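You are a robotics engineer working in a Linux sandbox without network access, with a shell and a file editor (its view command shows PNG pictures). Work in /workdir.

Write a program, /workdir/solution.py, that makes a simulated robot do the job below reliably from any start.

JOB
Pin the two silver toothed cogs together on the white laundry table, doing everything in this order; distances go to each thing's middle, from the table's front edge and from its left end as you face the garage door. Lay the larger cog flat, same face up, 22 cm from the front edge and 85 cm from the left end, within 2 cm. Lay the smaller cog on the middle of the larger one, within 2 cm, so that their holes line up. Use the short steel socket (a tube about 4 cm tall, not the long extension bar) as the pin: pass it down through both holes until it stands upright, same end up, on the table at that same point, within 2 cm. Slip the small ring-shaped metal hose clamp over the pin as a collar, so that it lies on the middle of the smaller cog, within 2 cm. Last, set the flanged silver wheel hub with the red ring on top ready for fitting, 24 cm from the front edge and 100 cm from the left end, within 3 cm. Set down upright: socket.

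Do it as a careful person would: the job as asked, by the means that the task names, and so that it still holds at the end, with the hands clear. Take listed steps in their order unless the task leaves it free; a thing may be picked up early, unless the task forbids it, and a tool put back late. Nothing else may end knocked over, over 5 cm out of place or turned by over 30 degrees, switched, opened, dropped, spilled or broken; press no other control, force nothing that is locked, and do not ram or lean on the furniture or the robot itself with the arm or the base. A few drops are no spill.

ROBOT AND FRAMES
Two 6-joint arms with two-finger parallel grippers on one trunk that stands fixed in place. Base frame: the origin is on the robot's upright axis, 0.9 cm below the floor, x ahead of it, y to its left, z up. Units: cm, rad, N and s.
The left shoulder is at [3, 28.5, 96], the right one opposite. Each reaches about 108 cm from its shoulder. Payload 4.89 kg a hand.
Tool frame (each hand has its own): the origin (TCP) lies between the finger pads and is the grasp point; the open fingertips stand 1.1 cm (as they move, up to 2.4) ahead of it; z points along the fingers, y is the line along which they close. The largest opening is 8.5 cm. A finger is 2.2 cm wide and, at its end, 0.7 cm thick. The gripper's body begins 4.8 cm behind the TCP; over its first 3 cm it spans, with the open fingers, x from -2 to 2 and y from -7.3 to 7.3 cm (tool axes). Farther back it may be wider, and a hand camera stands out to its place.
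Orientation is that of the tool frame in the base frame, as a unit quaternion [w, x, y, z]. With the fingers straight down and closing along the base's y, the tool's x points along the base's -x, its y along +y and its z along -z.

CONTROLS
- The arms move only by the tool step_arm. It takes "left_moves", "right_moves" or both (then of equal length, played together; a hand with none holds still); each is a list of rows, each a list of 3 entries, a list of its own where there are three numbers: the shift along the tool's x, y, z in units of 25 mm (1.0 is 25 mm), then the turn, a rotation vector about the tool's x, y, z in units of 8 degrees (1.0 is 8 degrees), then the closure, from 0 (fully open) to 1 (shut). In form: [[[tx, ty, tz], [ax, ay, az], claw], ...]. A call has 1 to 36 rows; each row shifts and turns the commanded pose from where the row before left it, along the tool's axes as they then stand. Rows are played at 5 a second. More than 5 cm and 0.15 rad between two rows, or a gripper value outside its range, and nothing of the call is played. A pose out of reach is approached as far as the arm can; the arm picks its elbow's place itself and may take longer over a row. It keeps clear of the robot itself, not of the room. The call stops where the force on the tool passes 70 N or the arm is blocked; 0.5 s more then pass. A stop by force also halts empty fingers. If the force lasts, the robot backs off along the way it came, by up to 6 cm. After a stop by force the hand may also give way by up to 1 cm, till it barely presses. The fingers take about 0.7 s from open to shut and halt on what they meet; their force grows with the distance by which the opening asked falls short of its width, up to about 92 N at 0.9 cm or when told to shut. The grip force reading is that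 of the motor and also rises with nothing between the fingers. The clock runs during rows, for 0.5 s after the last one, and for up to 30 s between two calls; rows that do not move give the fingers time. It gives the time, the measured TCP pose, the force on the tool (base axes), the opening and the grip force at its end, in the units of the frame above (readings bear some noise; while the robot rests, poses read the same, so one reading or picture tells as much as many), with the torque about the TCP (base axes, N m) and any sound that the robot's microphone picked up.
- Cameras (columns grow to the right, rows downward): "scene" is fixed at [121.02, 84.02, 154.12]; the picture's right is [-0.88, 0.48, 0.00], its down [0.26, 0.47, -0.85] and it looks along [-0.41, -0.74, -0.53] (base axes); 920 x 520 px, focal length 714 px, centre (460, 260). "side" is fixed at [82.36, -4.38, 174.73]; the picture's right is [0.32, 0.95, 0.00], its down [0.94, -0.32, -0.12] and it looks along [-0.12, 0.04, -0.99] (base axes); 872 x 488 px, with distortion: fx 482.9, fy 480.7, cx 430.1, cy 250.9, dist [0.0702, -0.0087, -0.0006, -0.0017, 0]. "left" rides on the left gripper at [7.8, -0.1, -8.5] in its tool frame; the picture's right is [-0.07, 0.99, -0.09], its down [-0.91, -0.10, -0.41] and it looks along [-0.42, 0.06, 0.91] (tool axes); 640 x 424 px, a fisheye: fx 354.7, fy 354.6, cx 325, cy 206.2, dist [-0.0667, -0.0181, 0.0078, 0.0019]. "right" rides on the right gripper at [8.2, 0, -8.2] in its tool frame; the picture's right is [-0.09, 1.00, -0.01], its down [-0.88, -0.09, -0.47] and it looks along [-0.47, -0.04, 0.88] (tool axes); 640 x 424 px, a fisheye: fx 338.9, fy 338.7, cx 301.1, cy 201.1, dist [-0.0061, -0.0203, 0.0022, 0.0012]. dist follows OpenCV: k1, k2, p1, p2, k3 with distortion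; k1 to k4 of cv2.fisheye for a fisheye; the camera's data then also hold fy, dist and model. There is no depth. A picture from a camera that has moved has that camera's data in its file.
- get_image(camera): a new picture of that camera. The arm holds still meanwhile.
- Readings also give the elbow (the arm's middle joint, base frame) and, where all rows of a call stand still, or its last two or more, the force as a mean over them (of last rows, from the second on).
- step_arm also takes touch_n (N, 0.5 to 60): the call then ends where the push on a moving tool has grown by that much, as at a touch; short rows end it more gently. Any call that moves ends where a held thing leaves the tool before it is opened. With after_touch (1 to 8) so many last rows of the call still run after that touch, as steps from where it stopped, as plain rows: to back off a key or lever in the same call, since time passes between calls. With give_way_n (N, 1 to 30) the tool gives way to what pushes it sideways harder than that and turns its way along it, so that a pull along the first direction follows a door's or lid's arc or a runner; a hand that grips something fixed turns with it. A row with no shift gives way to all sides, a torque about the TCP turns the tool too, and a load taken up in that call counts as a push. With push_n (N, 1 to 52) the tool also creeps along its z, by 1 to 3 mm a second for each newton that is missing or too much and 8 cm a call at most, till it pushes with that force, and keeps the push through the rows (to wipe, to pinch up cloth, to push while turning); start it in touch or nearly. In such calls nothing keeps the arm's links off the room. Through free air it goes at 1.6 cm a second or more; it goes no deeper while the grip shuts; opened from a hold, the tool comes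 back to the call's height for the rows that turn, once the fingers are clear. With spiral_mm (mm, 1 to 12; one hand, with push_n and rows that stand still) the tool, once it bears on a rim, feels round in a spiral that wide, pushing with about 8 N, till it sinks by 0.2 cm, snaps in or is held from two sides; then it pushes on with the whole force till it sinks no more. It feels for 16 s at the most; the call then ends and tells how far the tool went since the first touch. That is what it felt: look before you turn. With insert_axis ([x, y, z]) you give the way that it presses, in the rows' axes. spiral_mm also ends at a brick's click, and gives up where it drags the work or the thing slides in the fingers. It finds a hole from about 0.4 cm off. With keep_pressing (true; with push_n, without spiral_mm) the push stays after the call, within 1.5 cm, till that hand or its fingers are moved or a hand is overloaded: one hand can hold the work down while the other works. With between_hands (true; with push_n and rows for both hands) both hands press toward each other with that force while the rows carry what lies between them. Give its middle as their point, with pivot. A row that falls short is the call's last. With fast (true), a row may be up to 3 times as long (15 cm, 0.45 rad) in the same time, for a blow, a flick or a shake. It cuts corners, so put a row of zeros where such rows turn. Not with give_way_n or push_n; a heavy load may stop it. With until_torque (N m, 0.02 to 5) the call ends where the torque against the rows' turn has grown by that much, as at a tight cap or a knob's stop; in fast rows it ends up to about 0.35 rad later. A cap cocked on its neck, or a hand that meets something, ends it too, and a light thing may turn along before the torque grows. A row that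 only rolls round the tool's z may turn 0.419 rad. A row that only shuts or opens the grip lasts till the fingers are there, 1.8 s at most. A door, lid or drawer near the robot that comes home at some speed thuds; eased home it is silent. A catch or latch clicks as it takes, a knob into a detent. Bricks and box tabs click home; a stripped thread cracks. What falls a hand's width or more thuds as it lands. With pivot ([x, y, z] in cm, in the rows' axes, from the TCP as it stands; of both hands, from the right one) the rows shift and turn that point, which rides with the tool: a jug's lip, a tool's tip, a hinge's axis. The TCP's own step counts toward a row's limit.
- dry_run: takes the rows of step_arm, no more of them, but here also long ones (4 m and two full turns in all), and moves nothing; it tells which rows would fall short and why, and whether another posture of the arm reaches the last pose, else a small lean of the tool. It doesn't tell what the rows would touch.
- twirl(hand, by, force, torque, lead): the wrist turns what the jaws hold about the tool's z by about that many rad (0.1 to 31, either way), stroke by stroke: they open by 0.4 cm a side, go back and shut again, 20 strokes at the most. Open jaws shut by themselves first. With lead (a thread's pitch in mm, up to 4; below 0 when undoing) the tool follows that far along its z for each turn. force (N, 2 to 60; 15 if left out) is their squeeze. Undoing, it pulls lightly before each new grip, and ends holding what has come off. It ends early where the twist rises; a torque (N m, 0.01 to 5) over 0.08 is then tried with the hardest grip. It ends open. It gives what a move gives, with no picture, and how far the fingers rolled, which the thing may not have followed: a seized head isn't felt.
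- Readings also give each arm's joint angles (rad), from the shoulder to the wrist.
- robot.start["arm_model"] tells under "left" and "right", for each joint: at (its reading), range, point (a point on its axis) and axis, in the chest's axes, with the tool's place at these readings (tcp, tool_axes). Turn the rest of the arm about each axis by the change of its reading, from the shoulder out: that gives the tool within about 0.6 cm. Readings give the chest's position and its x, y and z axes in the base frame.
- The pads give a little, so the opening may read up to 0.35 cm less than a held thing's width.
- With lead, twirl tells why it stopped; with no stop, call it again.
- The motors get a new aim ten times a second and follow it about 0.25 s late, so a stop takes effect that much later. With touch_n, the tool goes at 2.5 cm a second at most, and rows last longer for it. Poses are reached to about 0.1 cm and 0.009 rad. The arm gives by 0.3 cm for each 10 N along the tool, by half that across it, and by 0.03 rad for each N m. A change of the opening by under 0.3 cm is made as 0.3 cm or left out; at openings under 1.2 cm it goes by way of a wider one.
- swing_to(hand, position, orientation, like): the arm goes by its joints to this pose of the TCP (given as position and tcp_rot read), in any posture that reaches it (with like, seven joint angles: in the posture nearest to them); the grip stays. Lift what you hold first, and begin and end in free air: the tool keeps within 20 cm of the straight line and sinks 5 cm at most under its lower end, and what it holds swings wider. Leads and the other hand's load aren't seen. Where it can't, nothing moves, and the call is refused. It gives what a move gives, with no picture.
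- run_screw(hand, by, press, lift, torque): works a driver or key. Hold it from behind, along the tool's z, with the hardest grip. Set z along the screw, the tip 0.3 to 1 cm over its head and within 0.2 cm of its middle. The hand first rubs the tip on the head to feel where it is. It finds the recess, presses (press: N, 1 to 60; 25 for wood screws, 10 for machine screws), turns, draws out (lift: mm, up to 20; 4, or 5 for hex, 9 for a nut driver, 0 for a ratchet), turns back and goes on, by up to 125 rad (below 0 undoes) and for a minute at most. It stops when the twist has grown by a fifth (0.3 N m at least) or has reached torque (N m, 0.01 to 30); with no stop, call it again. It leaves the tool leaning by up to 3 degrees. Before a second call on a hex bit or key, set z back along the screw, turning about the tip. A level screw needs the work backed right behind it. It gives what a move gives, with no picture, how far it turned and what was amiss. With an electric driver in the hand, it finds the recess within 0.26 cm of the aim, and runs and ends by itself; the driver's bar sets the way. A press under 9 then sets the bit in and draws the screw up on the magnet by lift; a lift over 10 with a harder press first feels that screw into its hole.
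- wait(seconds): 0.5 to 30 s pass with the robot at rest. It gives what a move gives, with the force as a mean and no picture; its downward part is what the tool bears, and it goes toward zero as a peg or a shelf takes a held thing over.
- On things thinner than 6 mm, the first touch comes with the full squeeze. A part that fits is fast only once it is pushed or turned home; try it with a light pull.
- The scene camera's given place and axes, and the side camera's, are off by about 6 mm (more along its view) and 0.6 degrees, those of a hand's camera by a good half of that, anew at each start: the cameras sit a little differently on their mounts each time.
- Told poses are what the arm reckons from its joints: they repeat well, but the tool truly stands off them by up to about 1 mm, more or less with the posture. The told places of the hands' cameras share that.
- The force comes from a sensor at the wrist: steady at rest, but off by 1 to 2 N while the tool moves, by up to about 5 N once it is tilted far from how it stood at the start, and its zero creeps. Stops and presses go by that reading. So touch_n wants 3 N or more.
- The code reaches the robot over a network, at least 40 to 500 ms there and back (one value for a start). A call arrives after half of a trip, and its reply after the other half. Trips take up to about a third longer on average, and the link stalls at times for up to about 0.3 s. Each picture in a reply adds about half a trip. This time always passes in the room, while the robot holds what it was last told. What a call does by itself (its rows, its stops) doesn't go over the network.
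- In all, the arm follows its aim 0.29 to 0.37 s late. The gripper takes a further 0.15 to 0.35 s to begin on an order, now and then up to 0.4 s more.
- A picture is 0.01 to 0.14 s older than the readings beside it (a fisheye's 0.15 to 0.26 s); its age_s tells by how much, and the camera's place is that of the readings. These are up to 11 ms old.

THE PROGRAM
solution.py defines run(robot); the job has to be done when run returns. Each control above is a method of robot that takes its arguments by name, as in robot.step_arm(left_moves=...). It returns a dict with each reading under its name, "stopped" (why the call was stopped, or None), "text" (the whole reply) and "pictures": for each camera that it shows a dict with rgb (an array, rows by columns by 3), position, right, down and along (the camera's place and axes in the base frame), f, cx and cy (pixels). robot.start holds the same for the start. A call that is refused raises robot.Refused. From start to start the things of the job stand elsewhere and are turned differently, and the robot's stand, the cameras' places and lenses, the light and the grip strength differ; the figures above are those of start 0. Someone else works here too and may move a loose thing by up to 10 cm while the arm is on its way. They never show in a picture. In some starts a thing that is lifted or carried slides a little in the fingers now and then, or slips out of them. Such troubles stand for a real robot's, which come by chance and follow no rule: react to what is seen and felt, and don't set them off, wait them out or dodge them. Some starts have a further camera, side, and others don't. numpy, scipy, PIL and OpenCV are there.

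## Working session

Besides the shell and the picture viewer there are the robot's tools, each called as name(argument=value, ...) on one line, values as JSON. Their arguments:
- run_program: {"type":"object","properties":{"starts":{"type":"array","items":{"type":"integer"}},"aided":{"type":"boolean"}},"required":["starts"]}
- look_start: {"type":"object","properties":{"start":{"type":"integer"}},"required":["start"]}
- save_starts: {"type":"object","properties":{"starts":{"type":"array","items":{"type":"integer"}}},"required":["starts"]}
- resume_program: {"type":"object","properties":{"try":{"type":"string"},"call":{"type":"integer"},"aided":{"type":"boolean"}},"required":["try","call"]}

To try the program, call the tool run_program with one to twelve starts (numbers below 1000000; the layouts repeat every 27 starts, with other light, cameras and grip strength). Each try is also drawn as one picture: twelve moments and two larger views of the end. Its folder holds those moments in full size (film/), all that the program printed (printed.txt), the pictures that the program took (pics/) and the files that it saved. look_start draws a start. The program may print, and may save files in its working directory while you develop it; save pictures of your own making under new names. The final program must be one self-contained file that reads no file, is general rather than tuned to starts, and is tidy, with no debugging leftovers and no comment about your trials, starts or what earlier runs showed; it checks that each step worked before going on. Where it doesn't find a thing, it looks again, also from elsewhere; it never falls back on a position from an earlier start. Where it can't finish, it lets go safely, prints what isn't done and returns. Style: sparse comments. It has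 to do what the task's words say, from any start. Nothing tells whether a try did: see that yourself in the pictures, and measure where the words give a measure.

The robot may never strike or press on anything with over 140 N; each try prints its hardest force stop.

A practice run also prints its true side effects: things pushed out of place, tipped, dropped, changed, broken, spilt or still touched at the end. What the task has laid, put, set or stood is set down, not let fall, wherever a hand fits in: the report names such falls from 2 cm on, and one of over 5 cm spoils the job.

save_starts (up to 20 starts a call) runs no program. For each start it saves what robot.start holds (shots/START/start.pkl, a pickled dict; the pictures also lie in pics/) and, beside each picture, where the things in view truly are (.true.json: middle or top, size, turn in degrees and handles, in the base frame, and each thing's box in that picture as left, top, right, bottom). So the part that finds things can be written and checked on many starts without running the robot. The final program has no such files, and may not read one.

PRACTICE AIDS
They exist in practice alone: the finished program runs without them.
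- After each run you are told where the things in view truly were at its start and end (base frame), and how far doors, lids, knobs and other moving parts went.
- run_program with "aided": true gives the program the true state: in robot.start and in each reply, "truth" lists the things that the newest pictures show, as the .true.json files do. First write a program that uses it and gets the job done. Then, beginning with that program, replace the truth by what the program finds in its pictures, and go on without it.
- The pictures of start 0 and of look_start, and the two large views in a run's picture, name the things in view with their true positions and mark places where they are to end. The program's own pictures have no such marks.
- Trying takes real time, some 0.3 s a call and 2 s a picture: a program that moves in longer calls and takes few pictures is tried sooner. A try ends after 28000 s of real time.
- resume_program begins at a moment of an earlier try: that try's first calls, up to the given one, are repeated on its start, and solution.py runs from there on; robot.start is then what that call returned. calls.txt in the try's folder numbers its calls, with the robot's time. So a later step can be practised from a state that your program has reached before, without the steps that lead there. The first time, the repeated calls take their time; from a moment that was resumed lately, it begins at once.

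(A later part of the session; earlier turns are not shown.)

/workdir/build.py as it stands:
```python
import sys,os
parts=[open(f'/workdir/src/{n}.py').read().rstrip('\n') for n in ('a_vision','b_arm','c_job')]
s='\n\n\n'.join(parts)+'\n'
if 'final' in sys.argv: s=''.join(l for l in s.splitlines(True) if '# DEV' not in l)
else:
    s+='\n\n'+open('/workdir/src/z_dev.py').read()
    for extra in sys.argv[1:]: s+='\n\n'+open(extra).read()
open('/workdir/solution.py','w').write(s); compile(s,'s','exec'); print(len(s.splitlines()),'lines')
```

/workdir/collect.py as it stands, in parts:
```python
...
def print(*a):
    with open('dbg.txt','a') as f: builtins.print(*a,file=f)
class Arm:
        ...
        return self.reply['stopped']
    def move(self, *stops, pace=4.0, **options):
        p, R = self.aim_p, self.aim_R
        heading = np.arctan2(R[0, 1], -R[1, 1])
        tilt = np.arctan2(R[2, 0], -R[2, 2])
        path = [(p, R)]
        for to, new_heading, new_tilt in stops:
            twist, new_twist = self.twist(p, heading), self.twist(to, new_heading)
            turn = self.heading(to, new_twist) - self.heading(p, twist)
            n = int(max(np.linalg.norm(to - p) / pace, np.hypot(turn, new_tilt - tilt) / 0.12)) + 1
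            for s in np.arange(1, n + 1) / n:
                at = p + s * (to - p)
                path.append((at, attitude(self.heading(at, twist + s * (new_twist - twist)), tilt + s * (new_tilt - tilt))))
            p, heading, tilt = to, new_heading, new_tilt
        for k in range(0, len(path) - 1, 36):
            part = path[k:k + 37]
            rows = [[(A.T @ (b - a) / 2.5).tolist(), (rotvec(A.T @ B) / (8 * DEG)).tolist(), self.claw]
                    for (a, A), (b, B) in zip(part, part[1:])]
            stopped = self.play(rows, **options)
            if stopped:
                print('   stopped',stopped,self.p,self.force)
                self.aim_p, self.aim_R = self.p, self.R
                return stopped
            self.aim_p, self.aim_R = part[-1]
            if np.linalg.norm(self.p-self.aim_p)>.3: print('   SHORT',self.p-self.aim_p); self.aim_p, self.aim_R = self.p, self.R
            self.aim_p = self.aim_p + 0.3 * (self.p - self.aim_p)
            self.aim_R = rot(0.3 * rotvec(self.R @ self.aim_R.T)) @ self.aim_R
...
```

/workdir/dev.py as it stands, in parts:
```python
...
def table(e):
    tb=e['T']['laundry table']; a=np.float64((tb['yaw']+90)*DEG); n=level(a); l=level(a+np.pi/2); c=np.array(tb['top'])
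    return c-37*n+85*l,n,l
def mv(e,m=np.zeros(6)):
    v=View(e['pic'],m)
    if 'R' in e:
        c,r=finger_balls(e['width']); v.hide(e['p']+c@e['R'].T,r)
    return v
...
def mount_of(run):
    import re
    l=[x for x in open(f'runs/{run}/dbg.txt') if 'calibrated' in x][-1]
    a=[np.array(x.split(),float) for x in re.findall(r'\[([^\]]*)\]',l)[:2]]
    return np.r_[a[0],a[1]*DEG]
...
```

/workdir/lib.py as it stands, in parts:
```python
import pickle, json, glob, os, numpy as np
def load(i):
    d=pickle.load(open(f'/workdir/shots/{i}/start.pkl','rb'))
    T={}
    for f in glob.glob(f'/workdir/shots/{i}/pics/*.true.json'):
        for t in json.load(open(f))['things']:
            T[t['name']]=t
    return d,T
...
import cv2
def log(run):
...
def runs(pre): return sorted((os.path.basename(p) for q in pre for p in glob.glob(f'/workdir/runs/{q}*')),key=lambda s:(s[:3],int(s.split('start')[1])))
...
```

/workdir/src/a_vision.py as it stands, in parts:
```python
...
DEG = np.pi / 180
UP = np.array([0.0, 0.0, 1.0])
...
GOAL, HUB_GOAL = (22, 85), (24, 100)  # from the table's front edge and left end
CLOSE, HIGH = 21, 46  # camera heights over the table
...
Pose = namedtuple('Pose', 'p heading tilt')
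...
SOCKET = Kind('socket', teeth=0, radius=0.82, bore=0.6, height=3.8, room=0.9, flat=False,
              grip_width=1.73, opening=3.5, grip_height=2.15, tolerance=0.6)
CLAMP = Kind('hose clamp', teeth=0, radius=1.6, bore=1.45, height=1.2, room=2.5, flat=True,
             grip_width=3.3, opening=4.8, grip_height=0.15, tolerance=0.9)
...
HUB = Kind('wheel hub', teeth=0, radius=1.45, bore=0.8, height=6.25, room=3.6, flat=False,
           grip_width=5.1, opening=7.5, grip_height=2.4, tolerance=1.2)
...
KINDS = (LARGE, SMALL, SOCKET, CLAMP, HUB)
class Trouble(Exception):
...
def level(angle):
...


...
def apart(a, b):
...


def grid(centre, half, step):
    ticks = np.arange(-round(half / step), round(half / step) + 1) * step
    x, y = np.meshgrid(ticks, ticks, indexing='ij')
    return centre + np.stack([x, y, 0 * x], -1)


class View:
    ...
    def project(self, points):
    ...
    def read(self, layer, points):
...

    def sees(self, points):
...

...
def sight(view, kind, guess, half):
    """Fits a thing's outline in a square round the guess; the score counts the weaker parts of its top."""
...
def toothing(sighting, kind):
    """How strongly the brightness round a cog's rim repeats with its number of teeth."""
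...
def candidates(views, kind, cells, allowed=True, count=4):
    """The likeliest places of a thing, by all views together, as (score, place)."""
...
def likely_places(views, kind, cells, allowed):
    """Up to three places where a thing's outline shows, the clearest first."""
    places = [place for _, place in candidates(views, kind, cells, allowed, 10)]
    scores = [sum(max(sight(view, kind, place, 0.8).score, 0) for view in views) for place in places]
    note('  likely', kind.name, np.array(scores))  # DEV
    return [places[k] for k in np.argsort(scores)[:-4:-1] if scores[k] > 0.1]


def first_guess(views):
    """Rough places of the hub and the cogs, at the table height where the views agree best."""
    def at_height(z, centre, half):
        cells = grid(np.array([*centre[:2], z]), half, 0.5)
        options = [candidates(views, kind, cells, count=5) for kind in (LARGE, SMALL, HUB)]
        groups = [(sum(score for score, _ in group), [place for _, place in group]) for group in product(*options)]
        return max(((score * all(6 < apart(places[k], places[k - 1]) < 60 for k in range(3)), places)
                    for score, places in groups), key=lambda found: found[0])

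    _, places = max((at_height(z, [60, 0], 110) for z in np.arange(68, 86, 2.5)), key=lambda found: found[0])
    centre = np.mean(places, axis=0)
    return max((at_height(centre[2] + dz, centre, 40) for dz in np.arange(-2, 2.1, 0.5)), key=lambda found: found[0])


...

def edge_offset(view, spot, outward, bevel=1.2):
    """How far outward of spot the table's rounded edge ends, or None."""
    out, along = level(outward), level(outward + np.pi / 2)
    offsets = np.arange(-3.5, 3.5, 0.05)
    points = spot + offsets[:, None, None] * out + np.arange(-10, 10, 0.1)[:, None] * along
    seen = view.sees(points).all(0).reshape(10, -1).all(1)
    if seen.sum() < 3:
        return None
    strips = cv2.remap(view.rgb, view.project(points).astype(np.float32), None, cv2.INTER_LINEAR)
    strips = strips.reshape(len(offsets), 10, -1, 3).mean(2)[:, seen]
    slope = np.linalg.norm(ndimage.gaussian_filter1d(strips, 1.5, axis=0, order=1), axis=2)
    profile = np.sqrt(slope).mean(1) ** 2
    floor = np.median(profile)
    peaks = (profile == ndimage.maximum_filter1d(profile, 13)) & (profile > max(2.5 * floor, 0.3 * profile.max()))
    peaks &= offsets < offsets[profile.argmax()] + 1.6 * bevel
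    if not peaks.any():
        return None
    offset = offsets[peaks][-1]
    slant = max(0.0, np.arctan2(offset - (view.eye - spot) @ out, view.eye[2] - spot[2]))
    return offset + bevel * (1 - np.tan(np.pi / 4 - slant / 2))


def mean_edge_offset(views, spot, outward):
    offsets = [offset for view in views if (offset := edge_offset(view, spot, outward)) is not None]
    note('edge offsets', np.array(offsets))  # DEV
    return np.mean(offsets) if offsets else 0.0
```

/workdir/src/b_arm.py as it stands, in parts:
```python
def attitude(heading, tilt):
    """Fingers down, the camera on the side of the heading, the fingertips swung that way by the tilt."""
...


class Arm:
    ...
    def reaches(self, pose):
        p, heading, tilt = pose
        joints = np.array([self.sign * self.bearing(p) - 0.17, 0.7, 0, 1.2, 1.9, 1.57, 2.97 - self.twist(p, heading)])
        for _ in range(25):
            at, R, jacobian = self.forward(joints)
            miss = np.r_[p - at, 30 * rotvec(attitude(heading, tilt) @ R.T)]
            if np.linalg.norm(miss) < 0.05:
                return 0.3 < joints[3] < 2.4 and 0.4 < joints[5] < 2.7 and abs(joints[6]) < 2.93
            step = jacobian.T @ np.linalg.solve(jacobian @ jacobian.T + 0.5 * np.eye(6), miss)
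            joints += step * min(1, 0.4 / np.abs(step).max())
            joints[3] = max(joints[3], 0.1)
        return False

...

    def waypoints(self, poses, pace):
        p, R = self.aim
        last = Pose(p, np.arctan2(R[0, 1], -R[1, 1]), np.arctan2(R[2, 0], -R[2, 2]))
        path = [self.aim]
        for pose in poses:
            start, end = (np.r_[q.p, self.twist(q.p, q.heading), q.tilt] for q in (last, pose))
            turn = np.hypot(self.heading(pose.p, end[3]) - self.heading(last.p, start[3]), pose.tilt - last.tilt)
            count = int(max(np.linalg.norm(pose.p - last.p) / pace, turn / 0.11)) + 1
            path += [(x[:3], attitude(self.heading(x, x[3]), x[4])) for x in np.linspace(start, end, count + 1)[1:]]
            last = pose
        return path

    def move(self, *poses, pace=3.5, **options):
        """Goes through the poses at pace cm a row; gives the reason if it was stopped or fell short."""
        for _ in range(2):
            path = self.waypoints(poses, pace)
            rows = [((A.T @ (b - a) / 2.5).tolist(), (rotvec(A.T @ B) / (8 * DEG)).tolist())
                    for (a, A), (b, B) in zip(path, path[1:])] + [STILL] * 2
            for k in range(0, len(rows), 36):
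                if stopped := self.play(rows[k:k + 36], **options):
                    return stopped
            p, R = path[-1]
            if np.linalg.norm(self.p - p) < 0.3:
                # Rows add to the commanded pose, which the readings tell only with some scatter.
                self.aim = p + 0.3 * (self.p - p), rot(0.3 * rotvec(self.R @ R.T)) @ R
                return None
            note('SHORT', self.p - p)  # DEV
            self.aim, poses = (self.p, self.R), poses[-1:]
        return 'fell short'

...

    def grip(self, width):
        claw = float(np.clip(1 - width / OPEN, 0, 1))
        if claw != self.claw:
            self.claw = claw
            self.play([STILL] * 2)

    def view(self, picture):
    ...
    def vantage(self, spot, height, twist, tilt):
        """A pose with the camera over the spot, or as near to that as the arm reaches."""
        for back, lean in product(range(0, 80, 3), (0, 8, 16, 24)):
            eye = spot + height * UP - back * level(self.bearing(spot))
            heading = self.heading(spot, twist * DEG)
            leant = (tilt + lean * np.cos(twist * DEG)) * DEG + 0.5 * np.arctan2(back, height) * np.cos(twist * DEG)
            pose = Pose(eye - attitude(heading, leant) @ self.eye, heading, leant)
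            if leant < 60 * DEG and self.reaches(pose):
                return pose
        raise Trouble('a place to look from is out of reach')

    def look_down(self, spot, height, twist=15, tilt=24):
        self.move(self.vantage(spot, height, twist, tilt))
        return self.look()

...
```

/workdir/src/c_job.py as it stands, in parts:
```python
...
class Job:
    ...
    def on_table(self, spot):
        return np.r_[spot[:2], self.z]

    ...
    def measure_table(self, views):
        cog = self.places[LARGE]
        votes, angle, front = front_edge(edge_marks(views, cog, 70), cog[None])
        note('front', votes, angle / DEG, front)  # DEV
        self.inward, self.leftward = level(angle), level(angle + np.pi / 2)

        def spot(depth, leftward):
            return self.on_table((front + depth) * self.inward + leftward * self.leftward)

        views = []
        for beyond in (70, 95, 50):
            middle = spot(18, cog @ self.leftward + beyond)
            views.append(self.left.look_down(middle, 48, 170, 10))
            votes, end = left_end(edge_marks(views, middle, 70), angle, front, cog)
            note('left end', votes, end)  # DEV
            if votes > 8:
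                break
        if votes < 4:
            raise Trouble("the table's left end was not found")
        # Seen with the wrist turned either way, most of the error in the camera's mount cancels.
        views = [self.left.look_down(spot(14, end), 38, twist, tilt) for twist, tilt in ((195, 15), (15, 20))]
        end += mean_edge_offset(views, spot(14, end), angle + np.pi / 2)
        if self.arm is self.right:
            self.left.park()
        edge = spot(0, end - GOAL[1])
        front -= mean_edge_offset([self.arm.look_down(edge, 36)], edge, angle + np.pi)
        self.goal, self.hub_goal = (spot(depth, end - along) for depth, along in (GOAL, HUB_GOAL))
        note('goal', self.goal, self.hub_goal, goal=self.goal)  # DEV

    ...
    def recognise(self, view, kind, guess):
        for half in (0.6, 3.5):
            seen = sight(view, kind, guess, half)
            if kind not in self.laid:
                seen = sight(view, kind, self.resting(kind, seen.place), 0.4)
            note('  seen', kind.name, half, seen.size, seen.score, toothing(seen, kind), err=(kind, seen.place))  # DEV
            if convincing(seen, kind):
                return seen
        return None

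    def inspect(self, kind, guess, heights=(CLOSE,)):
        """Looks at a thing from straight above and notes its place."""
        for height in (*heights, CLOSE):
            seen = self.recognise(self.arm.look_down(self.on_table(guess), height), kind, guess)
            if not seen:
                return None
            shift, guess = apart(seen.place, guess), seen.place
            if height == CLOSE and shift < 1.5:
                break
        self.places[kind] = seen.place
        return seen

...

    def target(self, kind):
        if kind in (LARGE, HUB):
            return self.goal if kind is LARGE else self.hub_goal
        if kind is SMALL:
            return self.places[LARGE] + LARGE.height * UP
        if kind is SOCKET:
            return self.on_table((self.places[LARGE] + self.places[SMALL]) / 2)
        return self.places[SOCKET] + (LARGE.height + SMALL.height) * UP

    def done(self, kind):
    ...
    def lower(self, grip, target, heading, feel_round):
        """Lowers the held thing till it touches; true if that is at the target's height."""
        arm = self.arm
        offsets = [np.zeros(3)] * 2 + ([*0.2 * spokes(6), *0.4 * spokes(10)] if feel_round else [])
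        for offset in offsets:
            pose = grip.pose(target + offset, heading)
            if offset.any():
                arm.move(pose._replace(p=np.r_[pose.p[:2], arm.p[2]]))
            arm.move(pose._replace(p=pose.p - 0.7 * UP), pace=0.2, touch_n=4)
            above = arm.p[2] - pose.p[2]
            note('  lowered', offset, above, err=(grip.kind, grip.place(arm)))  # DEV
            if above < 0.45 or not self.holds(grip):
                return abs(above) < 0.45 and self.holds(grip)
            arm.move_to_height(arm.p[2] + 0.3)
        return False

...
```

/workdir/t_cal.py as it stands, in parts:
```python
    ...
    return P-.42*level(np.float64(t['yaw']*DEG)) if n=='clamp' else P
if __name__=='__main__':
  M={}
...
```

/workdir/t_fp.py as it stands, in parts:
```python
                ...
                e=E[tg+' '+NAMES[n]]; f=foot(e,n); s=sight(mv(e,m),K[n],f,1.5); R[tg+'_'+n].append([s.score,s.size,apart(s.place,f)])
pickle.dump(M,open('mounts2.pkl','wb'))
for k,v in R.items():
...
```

```bash
cd /workdir && python3 - <<'E'
s=open('src/b_arm.py').read()
s=s.replace("return 0.3 < joints[3] < 2.4 and 0.4","return joints[1] > -0.7 and 0.3 < joints[3] < 2.7 and 0.4")
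a=s.index("    def waypoints"); b=s.index("    def move(")
s=s[:a]+'''    def pose(self):
        p, R = self.aim
        return Pose(p, np.arctan2(R[0, 1], -R[1, 1]), np.arctan2(R[2, 0], -R[2, 2]))

    def waypoints(self, poses, pace):
        """Steps through the poses along arcs round the shoulder, which keep the arm clear of itself."""
        stops = np.array([[apart(p, self.shoulder), self.bearing(p), p[2], self.twist(p, heading), tilt]
                          for p, heading, tilt in (self.pose(), *poses)])
        path = [self.aim]
        for start, end in zip(stops, stops[1:]):
            out, swing, up, twist, tilt = end - start
            length = np.linalg.norm([out, swing * max(start[0], end[0]), up])
            count = int(max(length / pace, np.hypot(swing + self.sign * twist, tilt) / 0.12)) + 1
            for radius, bearing, z, twist, tilt in np.linspace(start, end, count + 1)[1:]:
                p = at_height(self.shoulder + radius * level(bearing), z)
                path.append((p, attitude(bearing + self.sign * twist, tilt)))
        return path

'''+s[b:]
a=s.index("        p, R = self.aim\n        return self.move(Pose(np.r_"); b=s.index("    def grip(")
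s=s[:a]+'''        p, heading, tilt = self.pose()
        return self.move(Pose(at_height(p, z), heading, tilt), **options)

'''+s[b:]
a=s.index("        for back, lean in product"); b=s.index("        raise Trouble('a place")
s=s[:a]+'''        heading = self.heading(spot, twist)
        for back, lean in product(sorted(range(-12, 80, 3), key=abs), np.array([0, 8, -8, 16, -16, 24]) * DEG):
            eye = spot + height * UP - back * level(self.bearing(spot))
            leant = tilt + (lean + 0.5 * np.arctan2(back, height)) * np.cos(twist)
            pose = Pose(eye - attitude(heading, leant) @ self.eye, heading, leant)
            if leant < 60 * DEG and self.reaches(pose):
                return pose
'''+s[b:]
s=s.replace("self.move(self.vantage(spot, height, twist, tilt))",'''"""A view from this height over the spot; twist and tilt are in degrees."""
        self.move(self.vantage(spot, height, twist * DEG, tilt * DEG))''').replace("pace=3.5","pace=4.0")
open('src/b_arm.py','w').write(s)

s=open('src/a_vision.py').read()
s=s.replace('''def grid(''','''def at_height(p, z):
    return np.array([p[0], p[1], z])


def grid(''')
s=s.replace("def at_height(z, centre, half):\n        cells = grid(np.array([*centre[:2], z]), half, 0.5)","def best_at(z, centre, half):\n        cells = grid(at_height(centre, z), half, 0.5)").replace("max((at_height(","max((best_at(")
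a=s.index("def edge_offset"); b=s.index("def mean_edge_offset")
s=s[:a]+'''def edge_offset(view, spot, outward, bevel=1.2):
    """How far outward of the spot the table's rounded edge ends, or None."""
    out, along = level(outward), level(outward + np.pi / 2)
    offsets, lengths = np.arange(-5, 5, 0.05), np.arange(-18, 18, 0.1)
    points = spot + offsets[:, None, None] * out + lengths[:, None] * along
    strips = cv2.remap(view.rgb, view.project(points).astype(np.float32), None, cv2.INTER_LINEAR)
    strips = strips.reshape(len(offsets), 12, -1, 3).mean(2)
    slope = np.linalg.norm(ndimage.gaussian_filter1d(strips, 1.5, axis=0, order=1), axis=2)
    ridges = (slope / (ndimage.maximum_filter1d(slope, 31, axis=0) + 0.002)) ** 2
    ridges *= view.sees(points).reshape(len(offsets), 12, -1).all(2)
    middles = lengths.reshape(12, -1).mean(1)
    profile = max((np.mean([np.interp(offsets + skew * middle, offsets, ridge, 0, 0)
                            for middle, ridge in zip(middles, ridges.T)], axis=0) * (np.abs(offsets) < 3.5)
                   for skew in np.arange(-0.04, 0.041, 0.004)), key=np.max)
    edge_offset.profile = profile  # DEV
    if profile.max() < 0.25:
        return None
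    offset = offsets[profile.argmax()]
    slant = max(0.0, np.arctan2(offset - (view.eye - spot) @ out, view.eye[2] - spot[2]))
    return offset + bevel * (1 - np.tan(np.pi / 4 - slant / 2))


'''+s[b:]
open('src/a_vision.py','w').write(s)
E
cat > t_eo.py <<'E'
from dev import *
M=pickle.load(open('mounts2.pkl','rb'))
def show(v,spot,a):
    o=edge_offset(v,spot,a); p=edge_offset.profile; k=p.argmax(); q=p.copy(); q[max(0,k-10):k+10]=0
    return '%5.2f [%.2f %.2f@%4.1f in%3d]'%(np.nan if o is None else o,p.max(),q.max(),(q.argmax()-k)*.05,-(v.eye-spot)@level(a))
if __name__=='__main__':
  for r in runs(['005','006','007']):
    L=log(r); c,n,l=table(L[5]); a=np.arctan2(n[1],n[0]); g=c-85*l
    if r<'007':
        V=[mv(e,M[r]) for e in L if e['tag']=='over']; C=[mv(e) for e in L if e['tag']=='corner']
    else: V=[mv(e,mount_of(r)) for e in L[17:19]]; C=[mv(e) for e in L[14:17]]
    print(r[9:].ljust(2),*[show(v,g,a+np.pi) for v in V],'|',*[show(v,c+22*n,a+np.pi/2) for v in C])
E
python3 t_eo.py
```

```text
0   0.05 [0.50 0.22@-1.1 in -1]  0.10 [0.93 0.45@-1.1 in -2] | -0.54 [0.88 0.20@-2.3 in 28] -0.66 [0.89 0.27@-2.2 in 22]
4   0.05 [0.75 0.67@-1.2 in -1]  0.15 [0.93 0.66@-1.3 in -1] | -0.62 [0.61 0.22@-2.4 in 26] -0.55 [0.93 0.26@-2.5 in 20]
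6  -1.15 [0.84 0.63@ 1.2 in -1] -1.13 [0.77 0.69@ 1.0 in  1] |  0.12 [0.92 0.26@-1.8 in 38]  0.14 [0.91 0.25@-2.1 in 33]
1  -1.25 [0.81 0.56@ 0.5 in -1] -1.00 [0.83 0.50@ 0.5 in -2] | -0.15 [0.70 0.31@-1.9 in 26] -0.23 [0.93 0.24@-2.1 in 20]
2  -1.40 [0.65 0.59@ 1.3 in -1]  0.15 [0.75 0.67@-1.2 in -2] |  0.40 [0.53 0.11@-3.4 in 27]  0.12 [0.94 0.15@ 3.3 in 21]
3  -1.25 [0.49 0.40@ 1.4 in -1]  0.50 [0.90 0.73@-1.4 in -2] | -0.72 [0.79 0.09@ 1.4 in 26] -0.40 [0.95 0.18@ 4.0 in 19]
5   0.20 [0.69 0.46@-1.4 in  0]  0.20 [0.94 0.41@-1.2 in -1] |  0.22 [0.72 0.38@-2.8 in 28]  0.20 [0.91 0.36@-3.1 in 22]
7  -1.15 [0.85 0.66@ 1.1 in -1] -0.90 [0.85 0.73@ 1.2 in -2] |  0.56 [0.54 0.34@-3.0 in 27] -0.07 [0.95 0.34@-2.9 in 21]
8  -0.05 [0.87 0.75@-1.2 in -1] -0.10 [0.61 0.46@-1.1 in  2] |  0.05 [0.59 0.27@-2.8 in 35]  0.01 [0.80 0.25@-2.5 in 30]
9   0.05 [0.88 0.71@-1.4 in -1]  0.20 [0.80 0.71@-1.4 in -2] | -0.30 [0.61 0.20@-1.9 in 27] -0.28 [0.74 0.20@ 2.0 in 21]
10 -1.30 [0.86 0.49@ 0.5 in -1] -1.25 [0.87 0.39@ 0.5 in -2] | -0.40 [0.74 0.27@-2.1 in 27] -0.32 [0.94 0.23@-2.4 in 21]
11 -0.05 [0.93 0.66@-1.4 in -1]  0.15 [0.90 0.69@-1.3 in -2] |  0.31 [0.71 0.24@-2.7 in 27]  0.45 [0.97 0.19@-2.7 in 22]
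12  0.20 [0.54 0.46@-1.4 in -2]  0.30 [0.91 0.75@-1.4 in -3] | -0.26 [0.79 0.13@-2.7 in 26] -0.39 [0.96 0.21@ 2.1 in 20]
14 -0.90 [0.85 0.61@ 1.2 in -1] -0.85 [0.85 0.61@ 1.2 in -2] | -0.19 [0.96 0.28@-2.7 in 28] -0.27 [0.97 0.26@-2.7 in 22]
16 -1.05 [0.86 0.37@ 1.2 in -1] -0.95 [0.85 0.49@ 1.2 in -1] | -0.39 [0.78 0.10@ 2.9 in 28] -0.29 [0.90 0.24@ 2.2 in 20]
6  -0.97 [0.84 0.67@ 1.0 in  5] -0.02 [0.37 0.13@-0.6 in 25] |  0.02 [0.92 0.45@ 2.3 in 21] -0.59 [0.53 0.21@-2.1 in  1]  0.03 [0.62 0.42@-1.1 in  1]
13 -0.99 [0.79 0.47@ 1.0 in  1] -0.12 [0.53 0.16@-0.6 in 24] | -1.16 [0.72 0.23@ 3.6 in 27] -0.78 [0.57 0.34@-0.6 in  1]  0.04 [0.45 0.30@-1.7 in  1]
```

```bash
cd /workdir && python3 - <<'E'
s=open('src/c_job.py').read()
s=s.replace("return np.r_[spot[:2], self.z]","return at_height(spot, self.z)").replace("np.r_[pose.p[:2], arm.p[2]]","at_height(pose.p, arm.p[2])")
s=s.replace("""[self.left.look_down(spot(14, end), 38, twist, tilt) for twist, tilt in ((195, 15), (15, 20))]
        end += mean_edge_offset(views, spot(14, end), angle + np.pi / 2)""","""[self.left.look_down(spot(20, end - 18), 40, twist, 18) for twist in (195, 15)]
        end += mean_edge_offset(views, spot(GOAL[0], end), angle + np.pi / 2)""")
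s=s.replace("[self.arm.look_down(edge, 36)]","[self.arm.look_down(edge + 18 * self.inward, 40, tilt=3)]")
s=s.replace("middle = spot(18, cog","middle = spot(12, cog")
a=s.index("    def inspect("); b=s.index("    def target(")
s=s[:a]+'''    def inspect(self, kind, guess, height=CLOSE):
        """Looks at a thing from straight above and notes its place."""
        for _ in range(3):
            seen = self.recognise(self.arm.look_down(self.on_table(guess), height), kind, guess)
            if not seen:
                return None
            self.places[kind] = seen.place
            if apart(seen.place, guess) < 1.5:
                break
            guess = seen.place
        return seen

    def seek(self, kind, views=()):
        """Searches the table for a thing, first in the given views and then from other sides."""
        self.places.pop(kind, None)
        self.laid.discard(kind)
        cells = grid(self.goal, 55, 0.25)
        allowed = (np.abs(self.depth(cells) - 28) < 28) & (np.abs((cells - self.goal) @ self.leftward) < 42)
        for spots, twist in (((), 0), (((-6, 0), (16, 0)), 15), (((4, -18), (4, 18)), 15), (((16, 0), (-6, 0)), 150)):
            views = [self.arm.look_down(self.goal + depth * self.inward + side * self.leftward, HIGH, twist)
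                     for depth, side in spots] or views
            if views and any(self.inspect(kind, guess, 34) for guess in likely_places(views, kind, cells, allowed)):
                return
        raise Trouble(f'the {kind.name} was not found')

    def locate(self, kind):
        for _ in range(4):
            if seen := self.inspect(kind, self.places[kind]):
                return seen
            self.seek(kind)
        raise Trouble(f'the {kind.name} was not seen clearly')

    def review(self):
        """Checks from high up that everything is where it was, and seeks what is not."""
        self.overview = view = self.arm.look_down(self.goal + 5 * self.inward, HIGH)
        for kind in (SOCKET, CLAMP, HUB) if self.done(CLAMP) else KINDS:
            place = self.places.get(kind)
            if place is None or sight(view, kind, place, 0.5).score < 0.1 and not self.inspect(kind, place):
                self.seek(kind, [view])

'''+s[b:]
s=s.replace("seen.score, toothing(seen, kind), err","seen.score, kind.teeth and toothing(seen, kind), err")
open('src/c_job.py','w').write(s)
s=open('src/a_vision.py').read()
s=s.replace("scores = [sum(max(sight(view, kind, place, 0.8).score, 0) for view in views) for place in places]","scores = [np.mean([sight(view, kind, place, 0.8).score for view in views]) * blob for blob, place in found]")
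s=s.replace("places = [place for _, place in candidates(views, kind, cells, allowed, 10)]","found = candidates(views, kind, cells, allowed, 10)")
s=s.replace("return [places[k] for k in np.argsort(scores)[:-4:-1] if scores[k] > 0.1]","return [found[k][1] for k in np.argsort(scores)[:-4:-1] if scores[k] > 0.015]")
open('src/a_vision.py','w').write(s)
E
python3 build.py
cat > rep.py <<'E'
import sys,re,glob,numpy as np
from lib import runs
np.set_printoptions(precision=2,suppress=True,linewidth=220)
def vec(l,k=-1): return np.array(re.findall(r'\[([^\]]*)\]',l)[k].split(),float)
for r in runs(sys.argv[1:]):
    try: D=open(f'runs/{r}/dbg.txt').read().splitlines()
    except FileNotFoundError: continue
    g=lambda s:[l for l in D if s in l]
    steps=''.join({'larger':'L','smaller':'S','socket':'P','hose':'C','wheel':'H'}[l.split()[2]]+('*' if '[]' not in l else '') for l in g('STEP'))
    print(r[9:].ljust(4),steps.ljust(9),'goal',*[vec(l) for l in g('GOALERR')],'cal',len(g('calibrated')),'votes',*[round(float(l.split()[-3])) for l in g(' front ')],*[round(float(l.split()[-2])) for l in g('left end')],'likely',len(g('likely')),'low',len(g('lowered')),'off',*[l.split()[-1] for l in g(' off ')],'|',D[-1],*[l[:60] for l in g('SHORT')+g('STOPPED')+g('CRASH')])
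E
```

```text
982 lines
```

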